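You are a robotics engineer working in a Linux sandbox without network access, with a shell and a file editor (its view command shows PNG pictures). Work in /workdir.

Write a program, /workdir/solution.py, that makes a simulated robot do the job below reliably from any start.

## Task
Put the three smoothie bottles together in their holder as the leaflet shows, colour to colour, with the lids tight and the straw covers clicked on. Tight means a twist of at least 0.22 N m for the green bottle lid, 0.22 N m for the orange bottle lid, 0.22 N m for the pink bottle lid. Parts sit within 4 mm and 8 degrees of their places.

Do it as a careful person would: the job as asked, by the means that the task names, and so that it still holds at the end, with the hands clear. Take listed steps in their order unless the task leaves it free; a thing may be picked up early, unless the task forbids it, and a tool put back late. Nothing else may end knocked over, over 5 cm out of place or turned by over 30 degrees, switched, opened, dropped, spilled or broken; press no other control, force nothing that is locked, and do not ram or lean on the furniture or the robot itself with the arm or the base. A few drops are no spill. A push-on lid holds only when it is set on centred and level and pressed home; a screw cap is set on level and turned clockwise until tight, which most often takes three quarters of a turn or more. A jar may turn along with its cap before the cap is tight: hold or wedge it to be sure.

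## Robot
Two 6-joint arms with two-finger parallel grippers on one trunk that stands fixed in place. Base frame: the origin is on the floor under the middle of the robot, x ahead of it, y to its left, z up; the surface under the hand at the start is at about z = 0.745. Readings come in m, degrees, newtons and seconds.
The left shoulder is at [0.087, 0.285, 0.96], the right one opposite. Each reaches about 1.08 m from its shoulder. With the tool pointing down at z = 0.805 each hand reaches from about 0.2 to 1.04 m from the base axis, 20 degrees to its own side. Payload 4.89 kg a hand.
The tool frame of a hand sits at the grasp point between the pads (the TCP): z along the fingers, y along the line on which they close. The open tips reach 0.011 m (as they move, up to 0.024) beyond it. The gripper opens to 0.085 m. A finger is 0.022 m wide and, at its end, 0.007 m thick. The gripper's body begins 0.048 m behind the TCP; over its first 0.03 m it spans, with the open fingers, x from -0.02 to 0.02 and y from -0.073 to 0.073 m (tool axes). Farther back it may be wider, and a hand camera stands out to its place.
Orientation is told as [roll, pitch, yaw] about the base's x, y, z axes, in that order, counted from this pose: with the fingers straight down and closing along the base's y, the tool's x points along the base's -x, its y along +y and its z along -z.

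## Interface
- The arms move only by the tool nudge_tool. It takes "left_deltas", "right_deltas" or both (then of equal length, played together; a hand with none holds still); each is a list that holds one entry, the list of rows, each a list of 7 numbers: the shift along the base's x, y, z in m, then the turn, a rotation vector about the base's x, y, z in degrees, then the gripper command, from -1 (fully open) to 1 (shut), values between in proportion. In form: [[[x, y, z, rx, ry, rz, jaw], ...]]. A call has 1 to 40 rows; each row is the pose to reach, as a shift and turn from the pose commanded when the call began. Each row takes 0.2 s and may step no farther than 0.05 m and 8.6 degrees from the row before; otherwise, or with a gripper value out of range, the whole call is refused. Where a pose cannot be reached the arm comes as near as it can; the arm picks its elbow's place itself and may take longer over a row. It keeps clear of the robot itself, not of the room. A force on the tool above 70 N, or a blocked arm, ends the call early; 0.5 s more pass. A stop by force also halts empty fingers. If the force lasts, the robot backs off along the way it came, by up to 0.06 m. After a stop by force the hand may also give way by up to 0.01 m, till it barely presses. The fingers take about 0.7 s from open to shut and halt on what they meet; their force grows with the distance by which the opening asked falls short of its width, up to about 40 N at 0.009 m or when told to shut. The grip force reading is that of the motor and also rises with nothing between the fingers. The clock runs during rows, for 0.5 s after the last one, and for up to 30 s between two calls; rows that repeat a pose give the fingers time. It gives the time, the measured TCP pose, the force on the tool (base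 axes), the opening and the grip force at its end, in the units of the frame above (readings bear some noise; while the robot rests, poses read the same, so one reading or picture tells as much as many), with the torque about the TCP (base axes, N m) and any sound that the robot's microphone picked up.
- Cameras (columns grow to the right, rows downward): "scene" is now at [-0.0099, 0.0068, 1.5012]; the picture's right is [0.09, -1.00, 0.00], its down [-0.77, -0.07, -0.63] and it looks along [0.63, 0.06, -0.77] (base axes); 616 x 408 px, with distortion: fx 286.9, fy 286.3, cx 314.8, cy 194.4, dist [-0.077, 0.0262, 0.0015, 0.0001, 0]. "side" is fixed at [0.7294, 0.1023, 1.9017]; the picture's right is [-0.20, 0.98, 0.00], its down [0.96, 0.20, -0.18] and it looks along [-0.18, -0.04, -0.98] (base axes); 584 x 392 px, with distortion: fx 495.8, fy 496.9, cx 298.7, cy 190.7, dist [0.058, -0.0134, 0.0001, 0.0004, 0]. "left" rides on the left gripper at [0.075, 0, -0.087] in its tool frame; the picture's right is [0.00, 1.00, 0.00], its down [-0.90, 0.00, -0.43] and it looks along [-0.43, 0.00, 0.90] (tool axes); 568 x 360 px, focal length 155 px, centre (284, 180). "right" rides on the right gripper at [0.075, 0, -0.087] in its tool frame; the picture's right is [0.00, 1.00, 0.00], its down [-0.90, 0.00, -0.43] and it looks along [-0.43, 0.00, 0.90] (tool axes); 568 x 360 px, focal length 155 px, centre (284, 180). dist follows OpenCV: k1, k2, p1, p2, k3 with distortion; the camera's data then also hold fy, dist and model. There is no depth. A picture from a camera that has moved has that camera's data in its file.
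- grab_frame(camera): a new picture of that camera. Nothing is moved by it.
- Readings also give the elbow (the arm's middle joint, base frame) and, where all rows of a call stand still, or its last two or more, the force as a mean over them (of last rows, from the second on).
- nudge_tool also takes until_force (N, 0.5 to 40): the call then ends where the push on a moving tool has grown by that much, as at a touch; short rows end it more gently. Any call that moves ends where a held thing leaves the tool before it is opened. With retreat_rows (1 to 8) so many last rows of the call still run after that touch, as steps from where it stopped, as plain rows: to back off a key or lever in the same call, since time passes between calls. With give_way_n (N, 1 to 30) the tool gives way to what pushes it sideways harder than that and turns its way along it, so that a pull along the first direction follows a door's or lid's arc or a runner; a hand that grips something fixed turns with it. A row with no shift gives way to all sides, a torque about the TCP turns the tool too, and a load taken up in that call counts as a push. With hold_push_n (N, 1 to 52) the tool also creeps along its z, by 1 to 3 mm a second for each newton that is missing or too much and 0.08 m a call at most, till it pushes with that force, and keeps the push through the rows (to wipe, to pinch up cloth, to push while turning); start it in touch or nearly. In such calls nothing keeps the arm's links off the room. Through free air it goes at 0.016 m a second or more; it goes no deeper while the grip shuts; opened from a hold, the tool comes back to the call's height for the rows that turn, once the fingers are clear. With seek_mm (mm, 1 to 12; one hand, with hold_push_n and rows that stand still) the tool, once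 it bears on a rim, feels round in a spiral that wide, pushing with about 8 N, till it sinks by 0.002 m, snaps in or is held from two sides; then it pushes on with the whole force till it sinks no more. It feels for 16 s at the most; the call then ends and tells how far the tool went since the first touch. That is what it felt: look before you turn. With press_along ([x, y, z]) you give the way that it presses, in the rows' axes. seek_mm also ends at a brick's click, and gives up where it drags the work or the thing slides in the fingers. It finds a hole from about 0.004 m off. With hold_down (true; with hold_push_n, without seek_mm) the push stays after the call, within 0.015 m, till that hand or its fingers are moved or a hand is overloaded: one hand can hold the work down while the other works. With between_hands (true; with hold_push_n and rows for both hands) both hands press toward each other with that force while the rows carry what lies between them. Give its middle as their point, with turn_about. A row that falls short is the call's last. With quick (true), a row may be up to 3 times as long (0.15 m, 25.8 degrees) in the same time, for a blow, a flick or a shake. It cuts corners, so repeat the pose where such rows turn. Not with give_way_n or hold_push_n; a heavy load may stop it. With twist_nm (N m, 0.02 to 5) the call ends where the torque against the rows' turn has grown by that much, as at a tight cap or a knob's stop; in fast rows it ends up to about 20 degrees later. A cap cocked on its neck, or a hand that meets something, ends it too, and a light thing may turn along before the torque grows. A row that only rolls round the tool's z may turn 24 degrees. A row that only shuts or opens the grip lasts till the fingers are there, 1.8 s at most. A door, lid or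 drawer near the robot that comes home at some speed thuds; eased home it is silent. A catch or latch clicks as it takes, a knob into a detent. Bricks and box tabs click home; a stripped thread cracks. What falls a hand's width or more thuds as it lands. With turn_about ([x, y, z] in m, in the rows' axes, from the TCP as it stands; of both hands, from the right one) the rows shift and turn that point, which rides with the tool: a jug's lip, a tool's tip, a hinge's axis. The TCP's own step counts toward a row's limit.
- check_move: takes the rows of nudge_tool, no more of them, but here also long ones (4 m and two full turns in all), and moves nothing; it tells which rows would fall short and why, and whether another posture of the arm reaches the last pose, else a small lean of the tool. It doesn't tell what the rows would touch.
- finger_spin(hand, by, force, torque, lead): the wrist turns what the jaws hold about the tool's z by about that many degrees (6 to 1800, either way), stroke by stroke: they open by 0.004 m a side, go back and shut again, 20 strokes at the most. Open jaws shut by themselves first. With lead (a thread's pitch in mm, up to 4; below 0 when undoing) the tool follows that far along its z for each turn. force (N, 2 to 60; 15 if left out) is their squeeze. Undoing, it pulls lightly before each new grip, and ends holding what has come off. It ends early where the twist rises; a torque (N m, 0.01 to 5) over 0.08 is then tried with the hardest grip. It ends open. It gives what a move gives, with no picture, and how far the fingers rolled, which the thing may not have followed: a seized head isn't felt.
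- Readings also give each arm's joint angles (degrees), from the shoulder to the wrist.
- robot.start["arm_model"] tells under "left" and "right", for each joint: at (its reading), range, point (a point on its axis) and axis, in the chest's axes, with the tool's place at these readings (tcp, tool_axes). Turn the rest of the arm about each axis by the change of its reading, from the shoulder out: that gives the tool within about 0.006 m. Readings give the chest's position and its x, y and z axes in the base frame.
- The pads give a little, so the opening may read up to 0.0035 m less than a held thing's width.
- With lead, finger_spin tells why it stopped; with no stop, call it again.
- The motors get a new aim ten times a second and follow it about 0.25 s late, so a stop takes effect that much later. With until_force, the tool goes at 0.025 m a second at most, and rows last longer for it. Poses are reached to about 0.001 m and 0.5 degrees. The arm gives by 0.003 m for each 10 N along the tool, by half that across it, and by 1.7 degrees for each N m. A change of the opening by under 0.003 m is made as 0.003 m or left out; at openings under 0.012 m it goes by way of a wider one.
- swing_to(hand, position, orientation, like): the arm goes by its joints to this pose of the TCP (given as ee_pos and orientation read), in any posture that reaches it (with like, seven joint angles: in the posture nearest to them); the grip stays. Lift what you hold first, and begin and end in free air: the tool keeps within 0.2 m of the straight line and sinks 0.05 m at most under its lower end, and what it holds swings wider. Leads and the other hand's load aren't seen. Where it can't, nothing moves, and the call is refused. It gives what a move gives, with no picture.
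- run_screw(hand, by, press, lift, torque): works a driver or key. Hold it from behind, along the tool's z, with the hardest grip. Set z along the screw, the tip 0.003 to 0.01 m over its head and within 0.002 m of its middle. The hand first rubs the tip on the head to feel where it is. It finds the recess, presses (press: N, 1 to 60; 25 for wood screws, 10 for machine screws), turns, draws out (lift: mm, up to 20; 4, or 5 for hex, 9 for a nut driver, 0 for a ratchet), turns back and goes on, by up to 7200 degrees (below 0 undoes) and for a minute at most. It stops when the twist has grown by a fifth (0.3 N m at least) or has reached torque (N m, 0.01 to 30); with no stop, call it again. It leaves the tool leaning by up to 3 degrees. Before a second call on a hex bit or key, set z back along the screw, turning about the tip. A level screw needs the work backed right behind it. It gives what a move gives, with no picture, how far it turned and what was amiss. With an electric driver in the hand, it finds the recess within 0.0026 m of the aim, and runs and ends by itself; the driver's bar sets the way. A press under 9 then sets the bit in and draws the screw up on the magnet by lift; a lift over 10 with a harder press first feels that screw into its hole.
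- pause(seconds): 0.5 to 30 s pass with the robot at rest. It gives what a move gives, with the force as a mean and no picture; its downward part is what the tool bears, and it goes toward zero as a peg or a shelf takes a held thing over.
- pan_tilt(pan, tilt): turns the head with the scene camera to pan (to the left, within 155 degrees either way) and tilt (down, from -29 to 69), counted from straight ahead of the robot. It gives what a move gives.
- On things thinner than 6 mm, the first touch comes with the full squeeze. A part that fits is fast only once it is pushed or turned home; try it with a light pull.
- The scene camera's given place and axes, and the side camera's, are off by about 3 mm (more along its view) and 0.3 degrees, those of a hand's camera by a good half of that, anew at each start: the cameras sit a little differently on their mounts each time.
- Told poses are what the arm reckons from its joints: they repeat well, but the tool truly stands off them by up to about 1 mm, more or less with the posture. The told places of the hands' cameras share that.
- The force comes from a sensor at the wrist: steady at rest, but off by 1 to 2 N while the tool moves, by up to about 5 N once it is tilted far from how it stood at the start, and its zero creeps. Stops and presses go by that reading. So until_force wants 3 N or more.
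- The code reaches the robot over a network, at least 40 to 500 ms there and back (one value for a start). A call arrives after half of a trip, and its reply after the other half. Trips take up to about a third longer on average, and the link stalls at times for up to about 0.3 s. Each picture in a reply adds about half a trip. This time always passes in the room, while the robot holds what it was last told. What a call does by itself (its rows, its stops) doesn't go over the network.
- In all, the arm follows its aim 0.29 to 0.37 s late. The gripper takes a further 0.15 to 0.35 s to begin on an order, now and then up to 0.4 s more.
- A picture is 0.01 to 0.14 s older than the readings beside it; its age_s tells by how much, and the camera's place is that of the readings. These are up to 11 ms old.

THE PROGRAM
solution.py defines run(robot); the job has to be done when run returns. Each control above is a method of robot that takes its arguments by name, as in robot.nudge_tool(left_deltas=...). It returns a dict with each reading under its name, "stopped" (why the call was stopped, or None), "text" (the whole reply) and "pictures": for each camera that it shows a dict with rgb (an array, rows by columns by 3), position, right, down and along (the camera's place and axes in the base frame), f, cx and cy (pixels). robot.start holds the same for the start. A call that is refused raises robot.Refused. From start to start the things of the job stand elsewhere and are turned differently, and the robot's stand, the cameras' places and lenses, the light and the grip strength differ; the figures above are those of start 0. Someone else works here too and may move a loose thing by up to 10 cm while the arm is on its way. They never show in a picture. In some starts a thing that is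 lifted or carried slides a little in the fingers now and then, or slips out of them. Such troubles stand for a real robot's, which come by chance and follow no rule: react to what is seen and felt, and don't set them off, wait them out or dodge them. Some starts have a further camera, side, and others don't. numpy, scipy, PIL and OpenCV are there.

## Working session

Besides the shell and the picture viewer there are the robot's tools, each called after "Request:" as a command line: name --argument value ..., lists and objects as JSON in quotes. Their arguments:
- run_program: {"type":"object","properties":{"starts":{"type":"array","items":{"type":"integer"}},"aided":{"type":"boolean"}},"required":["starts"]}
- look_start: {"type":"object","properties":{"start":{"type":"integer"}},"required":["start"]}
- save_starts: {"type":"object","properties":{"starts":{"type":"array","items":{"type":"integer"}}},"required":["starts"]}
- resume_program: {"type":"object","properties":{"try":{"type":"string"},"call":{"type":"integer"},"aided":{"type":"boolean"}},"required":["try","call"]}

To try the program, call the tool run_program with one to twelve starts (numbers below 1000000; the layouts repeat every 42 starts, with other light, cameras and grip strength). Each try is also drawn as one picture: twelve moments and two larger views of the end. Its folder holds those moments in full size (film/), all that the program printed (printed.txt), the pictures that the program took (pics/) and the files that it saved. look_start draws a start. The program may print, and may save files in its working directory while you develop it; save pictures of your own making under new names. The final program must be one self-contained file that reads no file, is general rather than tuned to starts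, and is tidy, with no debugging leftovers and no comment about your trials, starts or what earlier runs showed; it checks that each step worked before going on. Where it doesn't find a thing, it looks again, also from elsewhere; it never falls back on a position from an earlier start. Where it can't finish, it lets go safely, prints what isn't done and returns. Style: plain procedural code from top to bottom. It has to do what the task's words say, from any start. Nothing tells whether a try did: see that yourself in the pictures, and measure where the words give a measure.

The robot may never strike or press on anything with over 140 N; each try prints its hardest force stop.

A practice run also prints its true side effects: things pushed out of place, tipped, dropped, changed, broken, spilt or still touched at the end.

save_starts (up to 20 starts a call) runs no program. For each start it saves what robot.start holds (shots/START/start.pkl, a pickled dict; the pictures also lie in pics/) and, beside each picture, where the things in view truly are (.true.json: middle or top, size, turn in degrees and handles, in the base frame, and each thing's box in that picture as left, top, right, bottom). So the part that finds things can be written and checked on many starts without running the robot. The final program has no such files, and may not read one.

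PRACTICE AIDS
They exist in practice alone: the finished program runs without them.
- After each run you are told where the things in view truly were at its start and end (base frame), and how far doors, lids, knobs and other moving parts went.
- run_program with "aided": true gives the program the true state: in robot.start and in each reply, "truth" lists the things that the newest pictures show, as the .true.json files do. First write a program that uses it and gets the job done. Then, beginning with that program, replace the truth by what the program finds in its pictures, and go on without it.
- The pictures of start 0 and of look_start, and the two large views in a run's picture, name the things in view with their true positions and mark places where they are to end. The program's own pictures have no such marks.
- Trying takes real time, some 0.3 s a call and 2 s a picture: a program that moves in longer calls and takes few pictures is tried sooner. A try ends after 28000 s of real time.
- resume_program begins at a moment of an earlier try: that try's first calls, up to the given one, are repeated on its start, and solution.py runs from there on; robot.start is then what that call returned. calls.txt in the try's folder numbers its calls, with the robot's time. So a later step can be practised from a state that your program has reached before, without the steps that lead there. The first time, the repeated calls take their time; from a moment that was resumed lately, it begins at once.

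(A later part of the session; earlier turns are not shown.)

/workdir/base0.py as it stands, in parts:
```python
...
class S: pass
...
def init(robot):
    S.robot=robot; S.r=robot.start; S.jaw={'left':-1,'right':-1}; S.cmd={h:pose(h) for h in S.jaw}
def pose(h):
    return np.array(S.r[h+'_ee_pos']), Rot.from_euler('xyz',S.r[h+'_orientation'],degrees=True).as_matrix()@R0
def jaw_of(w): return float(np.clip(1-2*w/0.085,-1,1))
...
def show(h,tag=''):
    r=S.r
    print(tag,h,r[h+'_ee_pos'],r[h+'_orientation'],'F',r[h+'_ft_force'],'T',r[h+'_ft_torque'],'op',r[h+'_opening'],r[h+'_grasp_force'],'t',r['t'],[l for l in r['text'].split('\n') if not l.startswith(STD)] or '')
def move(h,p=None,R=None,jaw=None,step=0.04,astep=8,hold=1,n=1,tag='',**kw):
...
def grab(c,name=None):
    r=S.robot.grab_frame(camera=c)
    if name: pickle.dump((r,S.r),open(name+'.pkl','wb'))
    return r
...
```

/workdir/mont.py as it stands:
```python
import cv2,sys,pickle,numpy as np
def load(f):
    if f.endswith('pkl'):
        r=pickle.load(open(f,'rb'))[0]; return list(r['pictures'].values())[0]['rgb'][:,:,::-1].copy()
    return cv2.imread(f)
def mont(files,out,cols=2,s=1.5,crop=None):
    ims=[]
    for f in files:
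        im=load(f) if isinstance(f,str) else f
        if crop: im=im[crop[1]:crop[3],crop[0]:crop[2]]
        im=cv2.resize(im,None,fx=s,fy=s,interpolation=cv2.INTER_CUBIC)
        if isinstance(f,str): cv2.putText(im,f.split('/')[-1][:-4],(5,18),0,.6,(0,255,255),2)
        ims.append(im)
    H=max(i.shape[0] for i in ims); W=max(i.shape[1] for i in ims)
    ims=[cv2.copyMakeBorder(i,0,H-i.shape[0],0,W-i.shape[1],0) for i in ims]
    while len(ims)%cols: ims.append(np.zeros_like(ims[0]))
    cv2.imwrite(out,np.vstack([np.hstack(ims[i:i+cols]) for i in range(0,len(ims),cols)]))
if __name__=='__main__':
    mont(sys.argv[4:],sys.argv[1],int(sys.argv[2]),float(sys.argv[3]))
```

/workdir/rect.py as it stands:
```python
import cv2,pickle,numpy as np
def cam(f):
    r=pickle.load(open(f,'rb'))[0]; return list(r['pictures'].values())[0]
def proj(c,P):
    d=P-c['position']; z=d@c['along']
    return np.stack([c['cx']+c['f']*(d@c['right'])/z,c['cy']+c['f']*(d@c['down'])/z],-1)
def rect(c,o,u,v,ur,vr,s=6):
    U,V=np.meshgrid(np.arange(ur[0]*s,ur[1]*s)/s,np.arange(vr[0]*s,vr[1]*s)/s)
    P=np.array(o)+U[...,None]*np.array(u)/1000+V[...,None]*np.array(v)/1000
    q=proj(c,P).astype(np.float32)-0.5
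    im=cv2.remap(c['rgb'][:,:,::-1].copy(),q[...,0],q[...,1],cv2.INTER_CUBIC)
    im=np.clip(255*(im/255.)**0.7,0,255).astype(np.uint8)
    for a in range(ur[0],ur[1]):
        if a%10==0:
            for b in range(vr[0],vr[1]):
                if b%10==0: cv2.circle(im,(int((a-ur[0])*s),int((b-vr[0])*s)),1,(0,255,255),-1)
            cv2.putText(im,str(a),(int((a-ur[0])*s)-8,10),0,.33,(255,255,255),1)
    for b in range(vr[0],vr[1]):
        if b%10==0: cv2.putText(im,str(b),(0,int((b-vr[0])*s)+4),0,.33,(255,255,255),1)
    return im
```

Request:
run_program --starts '[34,5,36]' --aided true

```text
start 34: the program ran to its end; ended at 160 s after 108 calls; force stops 0; side effects: none; picture: runs/007_start34/film.png
truly, at the start (base frame, m): green smoothie bottle middle [0.595, 0.201, 0.819], turned -168.0 degrees; strainer insert middle [0.616, 0.32, 0.772], turned 141.0 degrees; steel straw middle [0.606, 0.125, 0.841], turned -90.0 degrees; orange smoothie bottle middle [0.663, 0.448, 0.819], turned 28.0 degrees; strainer insert middle [0.539, 0.364, 0.772], turned -148.0 degrees; steel straw middle [0.606, 0.07, 0.841], turned -90.0 degrees; pink smoothie bottle middle [0.401, 0.441, 0.819], turned -97.0 degrees; strainer insert middle [0.354, 0.324, 0.772], turned 158.0 degrees; steel straw middle [0.606, 0.015, 0.841], turned -90.0 degrees; green bottle lid middle [0.532, -0.258, 0.775], turned -65.0 degrees; green straw cover middle [0.453, -0.25, 0.771], turned -62.0 degrees; orange bottle lid middle [0.35, -0.112, 0.775], turned -107.0 degrees; orange straw cover middle [0.533, 0.085, 0.771], turned 95.0 degrees; pink bottle lid middle [0.511, -0.165, 0.775], turned -90.0 degrees; pink straw cover middle [0.618, -0.127, 0.771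], turned -171.0 degrees; bottle holder middle [0.461, 0.07, 0.784], turned -90.0 degrees
truly, at the end (base frame, m): green smoothie bottle middle [0.595, 0.201, 0.819], turned -168.0 degrees; strainer insert middle [0.616, 0.32, 0.772], turned 141.0 degrees; steel straw middle [0.606, 0.125, 0.841], turned -90.0 degrees; orange smoothie bottle middle [0.663, 0.448, 0.819], turned 28.0 degrees; strainer insert middle [0.539, 0.364, 0.772], turned -148.0 degrees; steel straw middle [0.606, 0.07, 0.841], turned -90.0 degrees; pink smoothie bottle middle [0.461, -0.014, 0.824], turned -89.0 degrees; strainer insert middle [0.46, -0.014, 0.879], turned -106.0 degrees; steel straw middle [0.46, -0.014, 0.85], turned -90.0 degrees; green bottle lid middle [0.532, -0.258, 0.775], turned -65.0 degrees; green straw cover middle [0.453, -0.25, 0.771], turned -62.0 degrees; orange bottle lid middle [0.35, -0.112, 0.775], turned -107.0 degrees; orange straw cover middle [0.533, 0.085, 0.771], turned 95.0 degrees; pink bottle lid middle [0.461, -0.014, 0.898], turned -90.0 degrees; pink straw cover middle [0.618, -0.127, 0.771], turned -171.0 degrees; bottle holder middle [0.461, 0.07, 0.784], turned -90.0 degrees
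0.0 t 127.0 
grip err [-0.6  0.3 -0.2] 0.4 right [0.6054, 0.0153, 0.9148] [-0.1, 0.2, -0.3] F [0.4, -0.5, 0.2] T [0.07, 0.07, 0.01] op 0.0081 39.8 t 128.8 
lift err [-0.1  0.5 -0.1] 0.4 right [0.6059, 0.0155, 0.9699] [-0.1, 0.2, -0.3] F [0.1, -0.5, -0.1] T [0.1, 0.04, 0.01] op 0.0081 39.1 t 131.5 
 err [-0.2  0.6 -0.2] 0.4 right [0.6058, 0.0156, 1.0898] [-0.1, 0.2, -0.3] F [0.2, 0.2, -0.6] T [-0.02, 0.05, -0.01] op 0.0081 39.8 t 133.4 
 err [ 0.2  0.4 -0.2] 0.4 right [0.4612, -0.0146, 1.0798] [-0.1, 0.2, -0.3] F [0.2, 0.8, 0.4] T [-0.09, 0.06, 0.02] op 0.0081 39.8 t 135.6 
TRUTH [('steel straw', [0.606, 0.125, 0.841], -90.0, 0), ('steel straw', [0.606, 0.07, 0.841], -90.0, 0), ('steel straw', [0.462, -0.015, 1.006], -90.0, 0)]
insert err [ 0.6  0.2 49.4] 0.4 right [0.4616, -0.0148, 0.9594] [0.0, 0.2, -0.3] F [0.3, -0.6, -0.1] T [0.01, 0.1, 0.0] op 0.0081 40.2 t 142.2 ["stopped in row 4 (right hand): the force on the tool changed by as much as was asked (hand on the other arm); the commanded pose now lies on the row's line, as far along as the tool got"]
TRUTH [('steel straw', [0.606, 0.125, 0.841], -90.0, 0), ('steel straw', [0.606, 0.07, 0.841], -90.0, 0), ('steel straw', [0.462, -0.015, 0.885], -90.0, 0)]
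 err [-0.2 -1.6 -0.3] 0.5 right [0.4614, -0.0164, 0.9591] [0.5, 0.1, -0.4] F [-1.0, -7.5, -0.4] T [0.34, -0.07, -0.07] op 0.0296 0.1 t 144.0 
 err [-0.6  0.4  0.2] 0.1 right [0.461, -0.0144, 1.0796] [0.1, 0.2, -0.3] F [0.1, 0.0, -0.3] T [0.03, 0.02, -0.02] op 0.0303 0.2 t 145.8 
TRUTH [('steel straw', [0.606, 0.125, 0.841], -90.0, 0), ('steel straw', [0.606, 0.07, 0.841], -90.0, 0), ('steel straw', [0.46, -0.014, 0.85], -90.0, 0)]
 err [  3.8 -29.7  19.2] 97.5 left [0.4648, 0.0153, 0.9392] [32.7, -22.1, 157.7] F [0.0, 0.6, 0.8] T [0.01, -0.05, 0.02] op 0.0847 0.1 t 147.6 
 err [  3.6 -30.2  19.2] 97.3 left [0.4646, 0.1548, 1.0192] [69.3, -3.7, 149.5] F [-0.4, 0.0, 0.9] T [0.12, -0.12, 0.03] op 0.0847 0.0 t 149.9 
 err [-0.5  0.2  0.3] 0.1 right [0.4605, -0.0148, 1.0003] [0.0, 0.0, 0.1] F [0.0, 0.4, 0.3] T [-0.05, 0.01, 0.01] op 0.0851 0.1 t 151.9 
 err [-0.5  0.2  0.3] 0.2 right [0.4605, -0.0148, 1.0003] [0.1, -0.1, 89.8] F [0.2, -0.7, 0.3] T [0.1, 0.04, 0.01] op 0.0851 0.1 t 155.4 
 err [-0.5  0.1  0.3] 0.2 right [0.4605, -0.0149, 1.0003] [0.1, -0.1, 89.8] F [0.5, -0.8, -0.2] T [0.13, 0.08, 0.01] op 0.04 0.1 t 157.6 
 err [-0.5  0.1  0.3] 0.2 right [0.4605, -0.0149, 1.0003] [0.1, -0.1, 89.8] F [0.4, -0.1, 0.2] T [0.02, 0.07, 0.01] op 0.0 30.7 t 160.3

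start 5: the program ran to its end; ended at 202 s after 102 calls; force stops 0; side effects: none; picture: runs/007_start5/film.png
truly, at the start (base frame, m): green smoothie bottle middle [0.579, 0.09, 0.819], turned 107.0 degrees; strainer insert middle [0.453, 0.348, 0.772], turned -145.0 degrees; steel straw middle [0.606, 0.025, 0.841], turned -90.0 degrees; orange smoothie bottle middle [0.647, 0.227, 0.819], turned 98.0 degrees; strainer insert middle [0.649, 0.38, 0.765], turned -177.0 degrees; steel straw middle [0.606, -0.03, 0.841], turned -90.0 degrees; pink smoothie bottle middle [0.363, 0.348, 0.819], turned -63.0 degrees; strainer insert middle [0.542, 0.201, 0.772], turned -49.0 degrees; steel straw middle [0.606, -0.085, 0.841], turned -90.0 degrees; green bottle lid middle [0.453, -0.403, 0.775], turned -170.0 degrees; green straw cover middle [0.514, -0.329, 0.771], turned 148.0 degrees; orange bottle lid middle [0.374, -0.2, 0.775], turned -15.0 degrees; orange straw cover middle [0.564, -0.176, 0.771], turned 75.0 degrees; pink bottle lid middle [0.511, -0.265, 0.775], turned -90.0 degrees; pink straw cover middle [0.663, -0.232, 0.77], turned -17.0 degrees; bottle holder middle [0.461, -0.03, 0.784], turned -90.0 degrees
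truly, at the end (base frame, m): green smoothie bottle middle [0.617, 0.083, 0.819], turned 102.0 degrees; strainer insert middle [0.46, -0.115, 0.879], turned -82.0 degrees; steel straw middle [0.606, 0.025, 0.841], turned -90.0 degrees; orange smoothie bottle middle [0.647, 0.227, 0.819], turned 98.0 degrees; strainer insert middle [0.649, 0.38, 0.765], turned -177.0 degrees; steel straw middle [0.606, -0.03, 0.841], turned -90.0 degrees; pink smoothie bottle middle [0.46, -0.115, 0.824], turned -28.0 degrees; strainer insert middle [0.542, 0.201, 0.772], turned -49.0 degrees; steel straw middle [0.461, -0.116, 0.85], turned -91.0 degrees; green bottle lid middle [0.453, -0.403, 0.775], turned -170.0 degrees; green straw cover middle [0.513, -0.329, 0.77], turned 148.0 degrees; orange bottle lid middle [0.374, -0.2, 0.775], turned -15.0 degrees; orange straw cover middle [0.564, -0.176, 0.771], turned 75.0 degrees; pink bottle lid middle [0.46, -0.115, 0.893], turned 141.0 degrees; pink straw cover middle [0.663, -0.232, 0.77], turned -17.0 degrees; bottle holder middle [0.498, -0.038, 0.784], turned -116.0 degrees
] T [-0.1, 0.02, 0.01] op 0.03 0.1 t 163.6 
grip err [0.4 0.5 0.4] 0.1 right [0.6064, -0.0845, 0.9154] [-0.1, 0.1, 0.0] F [0.0, 0.7, 0.4] T [-0.1, 0.0, 0.01] op 0.008 44.3 t 165.4 
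lift err [ 0.1  0.3 -0.2] 0.1 right [0.6061, -0.0847, 0.9698] [-0.1, 0.1, 0.0] F [-0.9, 0.3, -0.7] T [-0.07, -0.13, 0.0] op 0.008 43.8 t 168.4 
 err [-0.4  0.3 -0.1] 0.1 right [0.6056, -0.0847, 1.0899] [0.0, -0.1, 0.0] F [-0.4, 0.7, -0.2] T [-0.11, -0.07, 0.0] op 0.008 43.8 t 170.7 
 err [0.2 0.5 0.2] 0.1 right [0.4612, -0.1145, 1.0802] [0.0, -0.1, 0.0] F [0.2, 0.4, 0.2] T [-0.04, 0.03, -0.01] op 0.008 43.9 t 172.9 
TRUTH [('steel straw', [0.606, 0.025, 0.841], -90.0, 0), ('steel straw', [0.606, -0.03, 0.841], -90.0, 0), ('steel straw', [0.461, -0.115, 1.006], -90.0, 0)]
insert err [ 0.5  0.8 25. ] 0.1 right [0.4615, -0.1142, 0.935] [0.0, -0.1, 0.0] F [-0.2, 0.3, 1.7] T [-0.04, 0.0, 0.01] op 0.008 43.6 t 181.1 ["stopped in row 5 (right hand): the force on the tool changed by as much as was asked; the commanded pose now lies on the row's line, as far along as the tool got"]
TRUTH [('steel straw', [0.606, 0.025, 0.841], -90.0, 0), ('steel straw', [0.606, -0.03, 0.841], -90.0, 0), ('steel straw', [0.461, -0.114, 0.861], -90.0, 0)]
 err [-0.1  0.   0. ] 0.0 right [0.4614, -0.1142, 0.935] [0.0, -0.1, 0.0] F [0.1, 0.6, 0.2] T [-0.1, 0.02, 0.0] op 0.0304 0.1 t 183.4 
 err [-0.5 -0.9 -0.3] 0.0 right [0.461, -0.1151, 1.0547] [0.0, -0.1, 0.0] F [-0.1, 0.0, -0.1] T [0.02, -0.01, -0.01] op 0.0304 0.1 t 185.3 
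TRUTH [('steel straw', [0.606, 0.025, 0.841], -90.0, 0), ('steel straw', [0.606, -0.03, 0.841], -90.0, 0), ('steel straw', [0.461, -0.116, 0.85], -91.0, 0)]
 err [-1.8 -0.2 -7.2] 0.5 left [0.4592, -0.0552, 0.9128] [-0.1, -60.3, -89.5] F [0.7, 0.1, -2.1] T [-0.29, 0.05, -0.12] op 0.0852 0.0 t 187.8 
 err [-0.7  0.5 -7.3] 0.4 left [0.4603, 0.0855, 0.9927] [-178.2, -79.8, 88.4] F [1.0, -0.5, -3.4] T [-0.54, -0.01, -0.16] op 0.0852 0.0 t 190.8 
 err [-0.3 -0.7 -0.2] 0.2 right [0.4607, -0.1157, 0.9998] [-0.2, 0.1, 0.0] F [-0.3, 0.0, 0.4] T [-0.02, -0.05, 0.01] op 0.0852 0.1 t 192.8 
 err [-0.5 -0.6 -0.1] 0.2 right [0.4605, -0.1156, 0.9999] [-0.1, 0.1, 89.9] F [-0.3, 0.0, 0.3] T [0.0, -0.05, 0.0] op 0.0852 0.0 t 196.6 
 err [-0.5 -0.6 -0.1] 0.2 right [0.4605, -0.1156, 0.9999] [-0.1, 0.1, 89.8] F [-0.1, 0.2, 0.2] T [-0.02, -0.03, 0.0] op 0.0404 0.0 t 198.8 
 err [-0.5 -0.6 -0.1] 0.2 right [0.4605, -0.1156, 0.9999] [-0.1, 0.1, 89.8] F [-0.4, 0.0, 0.1] T [0.01, -0.07, 0.0] op 0.0 29.8 t 201.9

start 36: the program ran to its end; ended at 145 s after 108 calls; force stops 1, the hardest at 73 N; side effects: none; picture: runs/007_start36/film.png
truly, at the start (base frame, m): green smoothie bottle middle [0.678, 0.177, 0.819], turned -80.0 degrees; strainer insert middle [0.759, 0.41, 0.772], turned -138.0 degrees; steel straw middle [0.706, 0.125, 0.841], turned -90.0 degrees; orange smoothie bottle middle [0.551, 0.354, 0.819], turned 174.0 degrees; strainer insert middle [0.47, 0.37, 0.772], turned 36.0 degrees; steel straw middle [0.706, 0.07, 0.841], turned -90.0 degrees; pink smoothie bottle middle [0.6, 0.487, 0.807], turned 21.0 degrees; strainer insert middle [0.496, 0.446, 0.772], turned 165.0 degrees; steel straw middle [0.706, 0.015, 0.841], turned -90.0 degrees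; green bottle lid middle [0.657, -0.339, 0.763], turned -136.0 degrees; green straw cover middle [0.572, -0.358, 0.759], turned -47.0 degrees; orange bottle lid middle [0.529, -0.14, 0.775], turned -52.0 degrees; orange straw cover middle [0.478, 0.085, 0.771], turned 41.0 degrees; pink bottle lid middle [0.45, -0.17, 0.775], turned -98.0 degrees; pink straw cover middle [0.748, -0.089, 0.771], turned 121.0 degrees; bottle holder middle [0.561, 0.07, 0.784], turned -90.0 degrees
truly, at the end (base frame, m): green smoothie bottle middle [0.678, 0.177, 0.819], turned -80.0 degrees; strainer insert middle [0.759, 0.41, 0.772], turned -138.0 degrees; steel straw middle [0.706, 0.125, 0.841], turned -90.0 degrees; orange smoothie bottle middle [0.571, 0.447, 0.784], turned 170.0 degrees; strainer insert middle [0.515, -0.092, 0.776], turned 118.0 degrees; steel straw middle [0.706, 0.07, 0.841], turned -90.0 degrees; pink smoothie bottle middle [0.558, -0.014, 0.824], turned 92.0 degrees; strainer insert middle [0.496, 0.489, 0.765], turned -178.0 degrees; steel straw middle [0.557, -0.014, 0.85], turned -104.0 degrees; green bottle lid middle [0.657, -0.339, 0.763], turned -136.0 degrees; green straw cover middle [0.572, -0.358, 0.759], turned -47.0 degrees; orange bottle lid middle [0.529, -0.14, 0.775], turned -52.0 degrees; orange straw cover middle [0.478, 0.085, 0.771], turned 41.0 degrees; pink bottle lid middle [0.558, -0.014, 0.898], turned -93.0 degrees; pink straw cover middle [0.748, -0.089, 0.771], turned 121.0 degrees; bottle holder middle [0.56, 0.071, 0.784], turned -91.0 degrees
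 37.0 t 119.9 ['stops so far: 1, the hardest at 73 N']
 err [ 0.7 -0.1 -0.3] 0.5 right [0.5617, -0.0151, 1.0797] [0.1, 0.2, -0.5] F [0.4, 0.0, -0.3] T [0.03, 0.05, 0.0] op 0.0081 37.7 t 122.0 ['stops so far: 1, the hardest at 73 N']
TRUTH [('steel straw', [0.706, 0.125, 0.841], -90.0, 0), ('steel straw', [0.706, 0.07, 0.841], -90.0, 0), ('steel straw', [0.561, -0.015, 1.006], -90.0, 0)]
insert err [ 0.8 -0.1 41. ] 0.6 right [0.5618, -0.0151, 0.951] [0.2, 0.2, -0.5] F [0.7, -1.6, -0.3] T [0.13, 0.11, -0.01] op 0.0081 37.4 t 128.5 ['stops so far: 1, the hardest at 73 N', "stopped in row 5 (right hand): the force on the tool changed by as much as was asked; the commanded pose now lies on the row's line, as far along as the tool got"]
TRUTH [('steel straw', [0.706, 0.125, 0.841], -90.0, 0), ('steel straw', [0.706, 0.07, 0.841], -90.0, 0), ('steel straw', [0.561, -0.015, 0.877], -90.0, 0)]
 err [ 0.1 -1.2 -0.1] 0.4 right [0.5619, -0.0163, 0.9509] [0.6, 0.2, -0.5] F [-0.2, -3.7, -1.3] T [0.22, 0.04, -0.01] op 0.03 0.0 t 130.2 ['stops so far: 1, the hardest at 73 N']
 err [-0.5  0.2  0.5] 0.1 right [0.5613, -0.0149, 1.0715] [0.3, 0.2, -0.5] F [1.1, 0.2, -0.9] T [-0.01, 0.16, 0.0] op 0.0305 0.2 t 131.7 ['stops so far: 1, the hardest at 73 N']
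TRUTH [('steel straw', [0.706, 0.125, 0.841], -90.0, 0), ('steel straw', [0.706, 0.07, 0.841], -90.0, 0), ('steel straw', [0.557, -0.014, 0.85], -104.0, 1)]
 err [  0.9 -28.7  17.8] 91.9 left [0.5619, 0.0163, 0.9378] [34.9, -25.5, 161.1] F [-1.3, -1.4, -0.2] T [0.16, -0.11, -0.03] op 0.0851 0.0 t 133.3 ['stops so far: 1, the hardest at 73 N']
 err [  2.  -28.8  18.2] 91.8 left [0.563, 0.1562, 1.0182] [72.9, -8.2, 149.7] F [-2.6, -2.1, -0.3] T [0.06, -0.06, 0.13] op 0.0851 0.2 t 135.5 ['stops so far: 1, the hardest at 73 N']
 err [-0.4  0.3  0.5] 0.3 right [0.5606, -0.0147, 1.0005] [-0.2, -0.1, 0.2] F [0.2, -0.6, -0.1] T [0.12, 0.02, 0.01] op 0.0848 0.0 t 136.8 ['stops so far: 1, the hardest at 73 N']
 err [-0.4  0.4  0.4] 0.3 right [0.5606, -0.0146, 1.0004] [-0.1, -0.1, 90.3] F [0.0, -0.4, 0.3] T [0.08, 0.0, 0.01] op 0.0848 0.0 t 140.2 ['stops so far: 1, the hardest at 73 N']
 err [-0.4  0.4  0.4] 0.2 right [0.5606, -0.0146, 1.0004] [-0.1, -0.1, 90.2] F [0.0, -0.4, 0.2] T [0.08, 0.0, 0.01] op 0.0409 0.1 t 142.0 ['stops so far: 1, the hardest at 73 N']
 err [-0.4  0.4  0.4] 0.2 right [0.5606, -0.0146, 1.0004] [-0.1, -0.1, 90.2] F [0.0, -0.4, 0.1] T [0.09, 0.0, 0.02] op 0.0 25.3 t 144.4 ['stops so far: 1, the hardest at 73 N']
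```

```bash
cd /workdir; for s in 34 5; do echo == $s; grep -E "^(insert|push|turn|spin|TRUTH)" runs/007_start$s/printed.txt | sed -e "s/; the commanded pose now.*//" -e "s/the force on the tool changed by as much as was asked/FORCE/" | grep -v steel | cut -c1-420 | head -28; done; grep -n "73 N" runs/007_start36/printed.txt | head -1 | cut -c1-400
```

```text
== 34
TRUTH [('pink smoothie bottle', [0.461, -0.015, 0.88], -90.0, 0)]
insert err [-0.1  0.2 19.3] 0.3 left [0.4609, -0.0148, 0.8493] [-0.2, 0.0, 89.8] F [0.5, -0.5, 0.8] T [0.06, 0.06, 0.0] op 0.054 39.7 t 23.4 ["stopped in row 2 (left hand): FORCE
TRUTH [('pink smoothie bottle', [0.461, -0.015, 0.824], -90.0, 0)]
TRUTH [('pink smoothie bottle', [0.461, -0.015, 0.824], -90.0, 0)]
TRUTH [('strainer insert', [0.616, 0.32, 0.772], 140.0, 0), ('strainer insert', [0.539, 0.364, 0.772], -148.0, 0), ('strainer insert', [0.461, -0.015, 0.907], -103.0, 0)]
insert err [ 0.5 -0.1 27.7] 0.4 left [0.4615, -0.0151, 0.9077] [0.3, 0.2, 90.2] F [-0.3, 0.2, 1.9] T [0.01, -0.08, 0.0] op 0.0411 40.3 t 54.0 ["stopped in row 2 (left hand): FORCE
TRUTH [('strainer insert', [0.616, 0.32, 0.772], 140.0, 0), ('strainer insert', [0.539, 0.364, 0.772], -148.0, 0), ('strainer insert', [0.461, -0.016, 0.884], -103.0, 0)]
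push err [ 0.  -0.5 -0.2] 0.2 left [0.4615, -0.0156, 0.9075] [0.1, 0.2, 90.2] F [-0.4, 2.1, 14.3] T [0.05, 0.0, -0.01] op 0.0411 40.0 t 56.1 
TRUTH [('strainer insert', [0.616, 0.32, 0.772], 141.0, 0), ('strainer insert', [0.539, 0.364, 0.772], -148.0, 0), ('strainer insert', [0.461, -0.016, 0.884], -103.0, 0)]
TRUTH [('strainer insert', [0.616, 0.32, 0.772], 141.0, 0), ('strainer insert', [0.539, 0.364, 0.772], -148.0, 0), ('strainer insert', [0.462, -0.015, 0.879], -107.0, 0)]
TRUTH [('pink bottle lid', [0.462, -0.014, 0.92], 6.0, 1)]
insert err [ 0.2  0.1 44.3] 0.8 right [0.4612, -0.0149, 0.9243] [-0.1, -0.8, 90.0] F [-0.5, -3.2, 0.9] T [0.37, -0.05, -0.01] op 0.0514 39.3 t 81.9 ["stopped in row 1 (right hand): FORCE (hand on the other arm)
TRUTH [('pink bottle lid', [0.461, -0.015, 0.918], 6.0, 1)]
turn err [-1.5 -0.1 -5.4] 0.7 right [0.4597, -0.015, 0.9189] [-0.3, -1.3, 50.4] F [-6.9, -3.4, 2.7] T [0.45, -0.61, 0.29] op 0.0514 38.7 t 84.9 
TRUTH [('pink smoothie bottle', [0.461, -0.016, 0.824], -90.0, 0), ('pink bottle lid', [0.46, -0.015, 0.913], -34.0, 1), ('pink straw cover', [0.618, -0.127, 0.771], -171.0, 90)]
TRUTH [('bottle holder', [0.461, 0.07, 0.784], -90.0, 0)]
turn err [-1.6  1.5 -5.1] 8.6 right [0.4581, -0.0135, 0.9138] [0.0, -1.0, 19.0] F [-1.8, -0.6, 0.2] T [-0.03, -0.09, 0.14] op 0.0514 38.8 t 87.1 ['stopped in row 7 (right hand): the torque grew by the amount asked; the commanded pose is now the measured one']
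TRUTH [('pink smoothie bottle', [0.461, -0.015, 0.824], -90.0, 0), ('pink bottle lid', [0.459, -0.014, 0.908], -65.0, 1), ('pink straw cover', [0.618, -0.127, 0.771], -171.0, 90)]
TRUTH [('bottle holder', [0.461, 0.07, 0.784], -90.0, 0)]
spin right [0.4527, -0.0155, 0.9131] [0.7, -1.9, 11.2] F [-1.8, -1.7, -1.3] T [-0.03, -0.07, 0.13] op 0.0648 0.1 t 101.7 ['fingers rolled: 0.0', 'strokes: 2', 'stopped: the twist at the wrist rose to the torque asked for']
TRUTH [('pink smoothie bottle', [0.461, -0.014, 0.824], -90.0, 0), ('pink bottle lid', [0.461, -0.014, 0.899], -81.0, 0), ('pink straw cover', [0.618, -0.127, 0.771], -171.0, 90)]
TRUTH [('bottle holder', [0.461, 0.07, 0.784], -90.0, 0)]
spin right [0.4468, -0.017, 0.9149] [1.6, -3.6, 4.7] F [-1.4, -1.5, -1.5] T [-0.03, -0.05, 0.08] op 0.0651 0.1 t 116.6 ['fingers rolled: 0.0', 'strokes: 2', 'stopped: the twist at the wrist rose to the torque asked for']
TRUTH [('pink smoothie bottle', [0.461, -0.014, 0.824], -89.0, 0), ('pink bottle lid', [0.461, -0.014, 0.898], -90.0, 0), ('pink straw cover', [0.618, -0.127, 0.771], -171.0, 90)]
TRUTH [('bottle holder', [0.461, 0.07, 0.784], -90.0, 0)]
insert err [ 0.6  0.2 49.4] 0.4 right [0.4616, -0.0148, 0.9594] [0.0, 0.2, -0.3] F [0.3, -0.6, -0.1] T [0.01, 0.1, 0.0] op 0.0081 40.2 t 142.2 ["stopped in row 4 (right hand): FORCE (hand on the other arm)
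== 5
TRUTH [('pink smoothie bottle', [0.461, -0.114, 0.88], 0.0, 0)]
insert err [ 0.1  0.2 19.2] 0.2 left [0.4611, -0.1148, 0.8492] [-0.2, -0.1, 90.1] F [0.3, 0.2, 1.5] T [-0.05, -0.02, 0.01] op 0.054 43.4 t 23.5 ["stopped in row 2 (left hand): FORCE
TRUTH [('pink smoothie bottle', [0.461, -0.115, 0.824], 0.0, 0)]
TRUTH [('pink smoothie bottle', [0.462, -0.115, 0.824], 0.0, 0)]
TRUTH [('strainer insert', [0.461, -0.115, 0.906], -55.0, 1), ('strainer insert', [0.649, 0.38, 0.765], -177.0, 79), ('strainer insert', [0.542, 0.201, 0.772], -49.0, 0)]
insert err [ 0.7 -0.1 28.1] 0.4 left [0.4617, -0.1151, 0.9081] [0.3, 0.1, 89.7] F [-0.2, 0.1, 1.5] T [-0.02, -0.09, 0.0] op 0.042 43.1 t 58.2 ["stopped in row 2 (left hand): FORCE
TRUTH [('strainer insert', [0.461, -0.115, 0.884], -55.0, 1), ('strainer insert', [0.649, 0.38, 0.765], -177.0, 79), ('strainer insert', [0.542, 0.201, 0.772], -49.0, 0)]
push err [ 0.  -0.4 -0.5] 0.4 left [0.4617, -0.1155, 0.9076] [0.0, 0.3, 89.7] F [-0.6, 0.8, 14.3] T [0.04, -0.09, 0.0] op 0.042 43.6 t 60.6 
TRUTH [('strainer insert', [0.462, -0.116, 0.883], -55.0, 1), ('strainer insert', [0.649, 0.38, 0.765], -177.0, 79), ('strainer insert', [0.542, 0.201, 0.772], -49.0, 0)]
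TRUTH [('strainer insert', [0.462, -0.115, 0.879], -54.0, 0), ('strainer insert', [0.649, 0.38, 0.765], -177.0, 79), ('strainer insert', [0.542, 0.201, 0.772], -49.0, 0)]
TRUTH [('pink bottle lid', [0.461, -0.116, 0.908], 0.0, 0)]
insert err [-0.5 -0.2 35.4] 0.3 right [0.4605, -0.1152, 0.9154] [0.2, 0.2, 90.0] F [-0.5, 0.0, 1.8] T [0.0, -0.05, 0.0] op 0.052 43.0 t 92.0 ["stopped in row 1 (right hand): FORCE
TRUTH [('pink bottle lid', [0.461, -0.116, 0.899], 0.0, 0)]
spin right [0.4609, -0.1153, 0.9116] [-0.1, 0.2, -90.1] F [-0.2, 0.3, 0.5] T [-0.05, -0.04, 0.01] op 0.0648 0.0 t 113.4 ['fingers rolled: 360.0', 'strokes: 3']
TRUTH [('pink smoothie bottle', [0.461, -0.115, 0.824], -5.0, 0), ('pink bottle lid', [0.461, -0.115, 0.895], 0.0, 0), ('pink straw cover', [0.663, -0.232, 0.77], -17.0, 89)]
TRUTH [('bottle holder', [0.461, -0.03, 0.784], -90.0, 0)]
spin right [0.4611, -0.1148, 0.9103] [0.2, 0.6, 39.3] F [0.0, 0.3, 0.4] T [-0.05, -0.02, 0.01] op 0.0652 0.1 t 150.2 ['fingers rolled: 228.0', 'strokes: 4', 'stopped: the twist at the wrist rose to the torque asked for']
TRUTH [('pink smoothie bottle', [0.46, -0.115, 0.824], -28.0, 0), ('pink bottle lid', [0.46, -0.115, 0.893], 141.0, 0), ('pink straw cover', [0.663, -0.232, 0.77], -17.0, 89)]
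TRUTH [('bottle holder', [0.498, -0.038, 0.784], -116.0, 0)]
insert err [ 0.5  0.8 25. ] 0.1 right [0.4615, -0.1142, 0.935] [0.0, -0.1, 0.0] F [-0.2, 0.3, 1.7] T [-0.04, 0.0, 0.01] op 0.008 43.6 t 181.1 ["stopped in row 5 (right hand): FORCE
18: err [ -0.2  32.2 -29.9] 169.8 left [0.4698, 0.4022, 0.8001] [32.6, -25.5, 161.6] F [-0.7, -0.7, 6.0] T [0.55, -0.34, -0.07] op 0.0563 0.0 t 33.8 ['stops so far: 1, the hardest at 73 N', 'stopped in row 4 (left hand): the force on the tool passed its limit at 73 N (the readings are from after the stop); the commanded pose is now the measured one']
```

```bash
cd /workdir
grep -n -B6 -A1 finger_spin runs/007_start5/calls.txt | head -12; python3 -c "
from rect import *
from mont import mont
d='runs/007_start5/'
L=[]
for n in ('b5','side0','l3s','l6s','t6s'):
    L.append(rect(cam(d+n+'.pkl'),[.461,-.115,.886],[1,0,0],[0,0,-1],(-40,40),(-70,80),4.5))
cv2.imwrite('v/a.jpg',np.hstack(L))
L=[]
for n in ('g0','g2','g3','g4'):
    L.append(rect(cam(d+n+'.pkl'),[.4605,-.1156,1.0],[1,0,0],[0,0,-1],(-120,110),(-230,40),2))
cv2.imwrite('v/b.jpg',np.hstack(L))
cv2.imwrite('v/a.jpg',np.vstack([cv2.imread('v/a.jpg'),np.hstack(L)[:,:1800]]))
"
```

```text
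53-53 89.6 s grab_frame
54-54 90.0 s grab_frame
55-55 90.3 s grab_frame
56-56 92.0 s nudge_tool
57-57 92.3 s grab_frame
58-58 92.7 s grab_frame
59:59 113.4 s finger_spin
60-60 113.6 s grab_frame
61-61 114.0 s grab_frame
62:62 150.2 s finger_spin
63-63 150.6 s grab_frame
```

View /workdir/v/a.jpg

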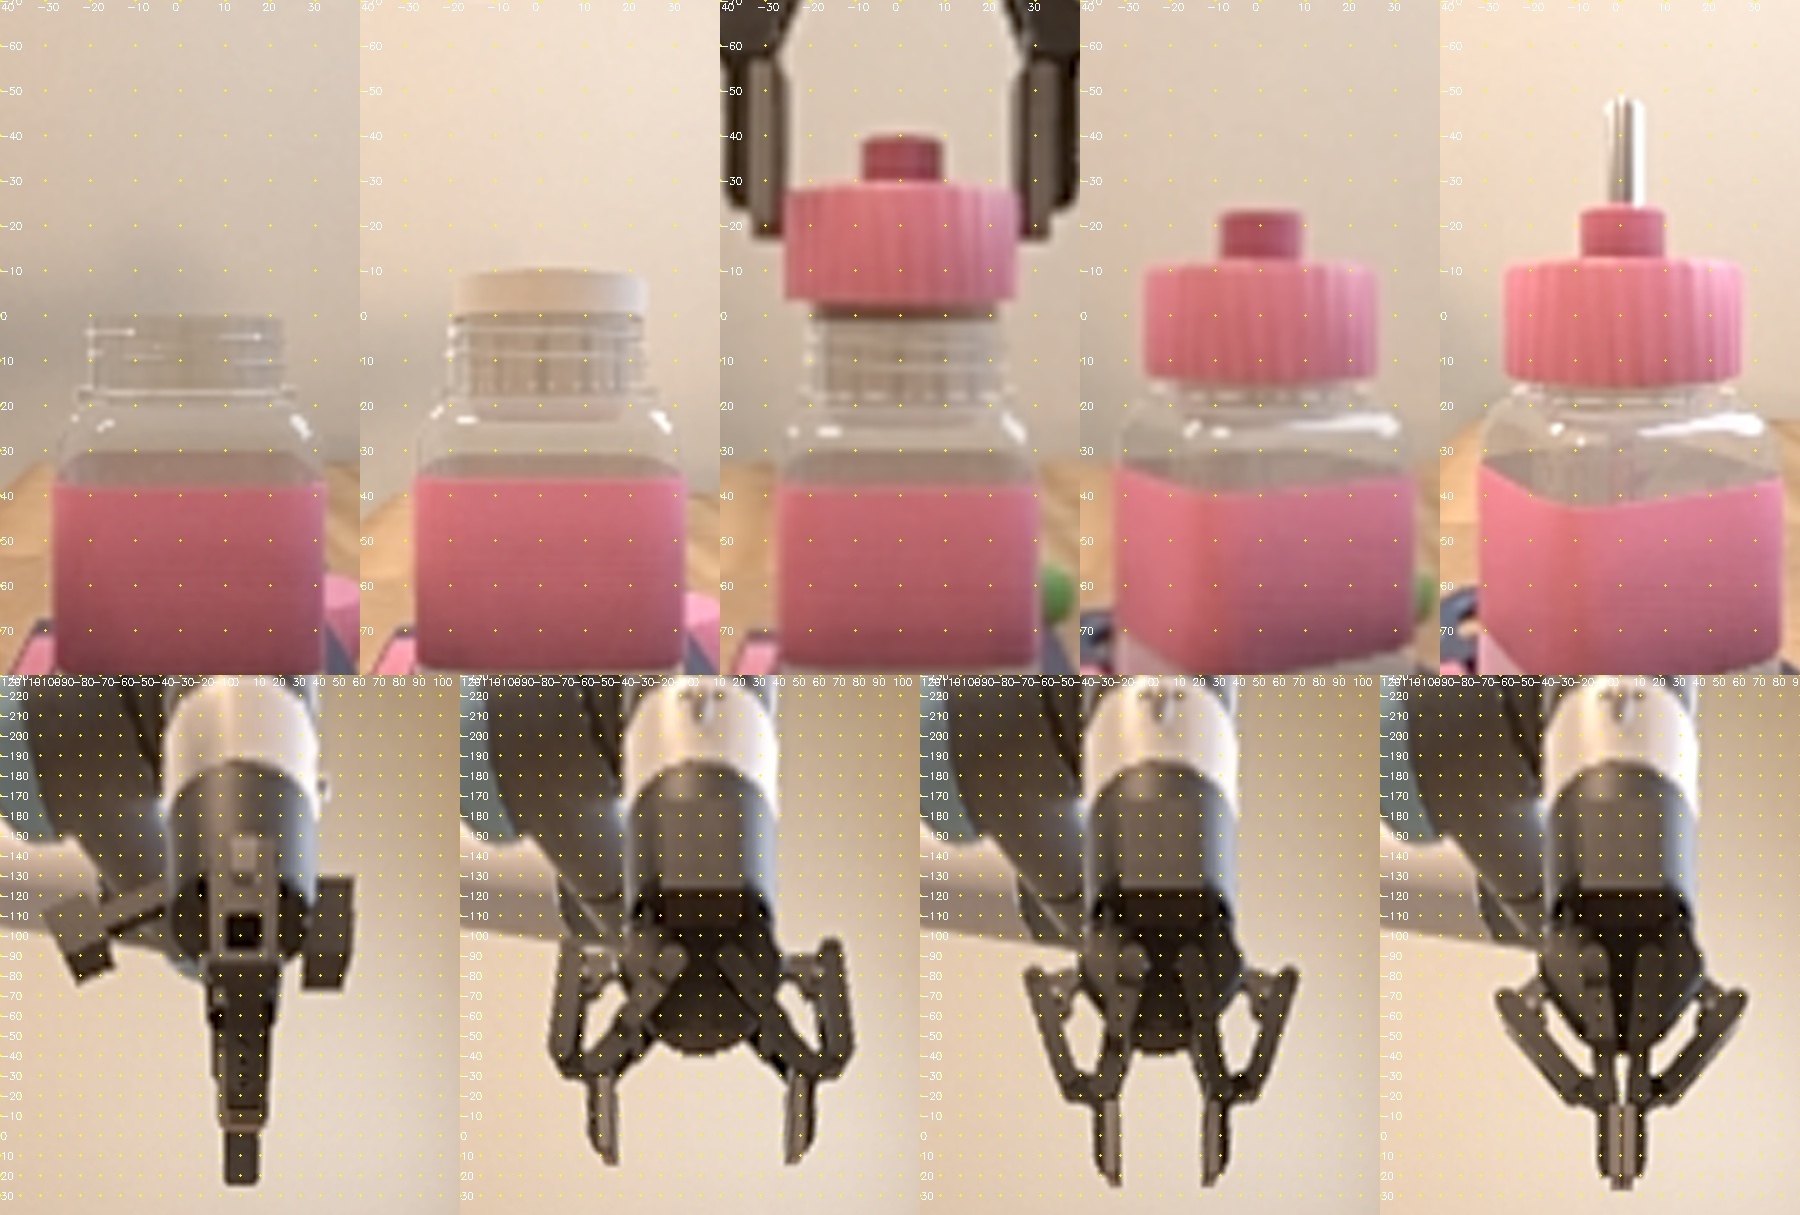

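```bash
cd /workdir
cat base0.py > solution.py; cat >> solution.py <<'E'
def run(robot):
    init(robot); S.jaw['right']=1
    def st():
        L=grab('left')['truth']
        print('   ',[(t['name'][-6:],t['centre'],t['yaw']) for t in L if t['name'] in('pink bottle lid','bottle holder','pink smoothie bottle')])
    p0=pose('right')[0]
    def turn(a,n,**kw):
        rows=[[0,0,0,0,0,-a*(i+1)/n,1] for i in range(n)]
        S.r=robot.nudge_tool(right_deltas=[rows],**kw); S.cmd['right']=pose('right'); show('right','turn')
    def back(a):
        move('right',jaw=jaw_of(0.062))
        n=int(np.ceil(a/22)); rows=[[0,0,0,0,0,a*(i+1)/n,S.jaw['right']] for i in range(n)]
        S.r=robot.nudge_tool(right_deltas=[rows]); S.cmd['right']=pose('right'); show('right','back')
        move('right',jaw=1)
    turn(240,16,hold_push_n=8,twist_nm=0.15); st()
    move('right',hold_push_n=1,hold=3)
    back(240)
    turn(240,16,hold_push_n=8,twist_nm=0.15); st()
    move('right',hold_push_n=1,hold=3)
    back(240)
    for k in range(22):
        turn(10,3,hold_push_n=20); 
        if k%3==2: st()
        if abs(S.r['right_ft_torque'][2])>1.2: break
    st()
E
```

```text
(no output)
```

Request:
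resume_program --try "runs/007_start5" --call 56 --aided true

```text
start 5: the program ran to its end; ended at 148 s after 37 calls; force stops 0; side effects: go lid pink is still touched; picture: runs/008_start5/film.png
truly, at the start (base frame, m): green smoothie bottle middle [0.579, 0.09, 0.819], turned 107.0 degrees; strainer insert middle [0.453, 0.348, 0.772], turned -145.0 degrees; steel straw middle [0.606, 0.025, 0.841], turned -90.0 degrees; orange smoothie bottle middle [0.647, 0.227, 0.819], turned 98.0 degrees; strainer insert middle [0.649, 0.38, 0.765], turned -177.0 degrees; steel straw middle [0.606, -0.03, 0.841], turned -90.0 degrees; pink smoothie bottle middle [0.363, 0.348, 0.819], turned -63.0 degrees; strainer insert middle [0.542, 0.201, 0.772], turned -49.0 degrees; steel straw middle [0.606, -0.085, 0.841], turned -90.0 degrees; green bottle lid middle [0.453, -0.403, 0.775], turned -170.0 degrees; green straw cover middle [0.514, -0.329, 0.771], turned 148.0 degrees; orange bottle lid middle [0.374, -0.2, 0.775], turned -15.0 degrees; orange straw cover middle [0.564, -0.176, 0.771], turned 75.0 degrees; pink bottle lid middle [0.511, -0.265, 0.775], turned -90.0 degrees; pink straw cover middle [0.663, -0.232, 0.77], turned -17.0 degrees; bottle holder middle [0.461, -0.03, 0.784], turned -90.0 degrees
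truly, at the end (base frame, m): green smoothie bottle middle [0.579, 0.09, 0.819], turned 107.0 degrees; strainer insert middle [0.463, -0.117, 0.879], turned -70.0 degrees; steel straw middle [0.606, 0.025, 0.841], turned -90.0 degrees; orange smoothie bottle middle [0.647, 0.227, 0.819], turned 98.0 degrees; strainer insert middle [0.649, 0.38, 0.765], turned -177.0 degrees; steel straw middle [0.606, -0.03, 0.841], turned -90.0 degrees; pink smoothie bottle middle [0.463, -0.117, 0.824], turned -15.0 degrees; strainer insert middle [0.542, 0.201, 0.772], turned -49.0 degrees; steel straw middle [0.606, -0.085, 0.841], turned -90.0 degrees; green bottle lid middle [0.453, -0.403, 0.775], turned -170.0 degrees; green straw cover middle [0.513, -0.329, 0.77], turned 148.0 degrees; orange bottle lid middle [0.374, -0.2, 0.775], turned -15.0 degrees; orange straw cover middle [0.564, -0.176, 0.771], turned 74.0 degrees; pink bottle lid middle [0.463, -0.117, 0.892], turned 151.0 degrees; pink straw cover middle [0.663, -0.232, 0.77], turned -17.0 degrees; bottle holder middle [0.476, -0.033, 0.784], turned -99.0 degrees
ght [0.4616, -0.1146, 0.9085] [0.0, -0.1, 40.2] F [-1.4, -1.2, 19.1] T [-0.05, -0.07, 0.04] op 0.0516 43.8 t 126.6 
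turn right [0.4616, -0.115, 0.9084] [0.2, -0.2, 30.2] F [-1.1, -0.1, 18.8] T [-0.05, -0.09, 0.04] op 0.0516 43.7 t 128.0 
    [('bottle', [0.461, -0.115, 0.824], -4.0), ('le lid', [0.462, -0.115, 0.892], -180.0), ('holder', [0.461, -0.03, 0.784], -90.0)]
turn right [0.4615, -0.1148, 0.9083] [0.1, -0.3, 20.7] F [-1.5, -1.8, 18.9] T [-0.19, -0.08, 0.23] op 0.0516 43.3 t 129.9 
turn right [0.4613, -0.1147, 0.9082] [0.0, -0.1, 11.9] F [-0.8, -2.4, 21.1] T [-0.22, 0.02, 0.94] op 0.0516 44.2 t 131.3 
turn right [0.4618, -0.1146, 0.9057] [0.3, -0.2, 1.1] F [-0.1, -1.7, 15.8] T [-0.14, 0.01, 0.59] op 0.052 43.9 t 132.7 
    [('bottle', [0.461, -0.115, 0.824], -6.0), ('le lid', [0.461, -0.115, 0.892], 162.0), ('holder', [0.461, -0.03, 0.784], -90.0)]
turn right [0.4617, -0.1145, 0.9036] [0.2, -0.3, -8.2] F [1.3, -2.8, 16.6] T [-0.14, -0.02, 0.95] op 0.0512 42.0 t 134.5 
turn right [0.4619, -0.1149, 0.9011] [0.0, -0.3, -18.7] F [-0.7, -2.6, 16.2] T [-0.18, 0.02, 0.74] op 0.052 43.6 t 136.0 
turn right [0.4619, -0.1149, 0.8991] [0.2, -0.4, -28.6] F [-1.3, -3.0, 17.4] T [-0.16, -0.08, 0.71] op 0.0512 42.1 t 137.5 
    [('bottle', [0.461, -0.115, 0.824], -6.0), ('le lid', [0.461, -0.115, 0.892], 162.0), ('holder', [0.461, -0.03, 0.784], -90.0)]
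turn right [0.4618, -0.1151, 0.8969] [0.3, -0.3, -38.5] F [-0.6, -2.1, 16.9] T [-0.19, 0.07, 0.85] op 0.052 43.5 t 139.2 
turn right [0.4617, -0.1152, 0.8943] [0.2, 0.0, -49.2] F [-1.4, -2.3, 17.5] T [-0.14, 0.08, 0.36] op 0.0516 43.0 t 140.9 
turn right [0.4617, -0.1145, 0.8933] [0.4, -0.1, -58.1] F [-0.8, 0.3, 17.3] T [-0.22, -0.01, 1.08] op 0.0516 42.2 t 142.3 
    [('bottle', [0.462, -0.115, 0.824], -8.0), ('le lid', [0.462, -0.115, 0.892], 159.0), ('holder', [0.464, -0.03, 0.784], -92.0)]
turn right [0.4616, -0.1145, 0.891] [0.2, 0.0, -68.8] F [-1.8, -1.7, 17.0] T [-0.14, -0.05, 0.65] op 0.0516 42.9 t 144.1 
turn right [0.4617, -0.114, 0.8893] [0.6, -0.3, -78.3] F [0.3, 1.3, 16.7] T [-0.11, 0.04, 0.93] op 0.0508 39.9 t 145.6 
turn right [0.4632, -0.1156, 0.8889] [0.8, -0.4, -87.6] F [3.8, -4.8, 18.6] T [-0.37, -0.21, 1.35] op 0.0512 41.2 t 147.0 
    [('bottle', [0.463, -0.117, 0.824], -15.0), ('le lid', [0.463, -0.117, 0.892], 151.0), ('holder', [0.476, -0.033, 0.784], -99.0)]
    [('bottle', [0.463, -0.117, 0.824], -15.0), ('le lid', [0.463, -0.117, 0.892], 151.0), ('holder', [0.476, -0.033, 0.784], -99.0)]
```

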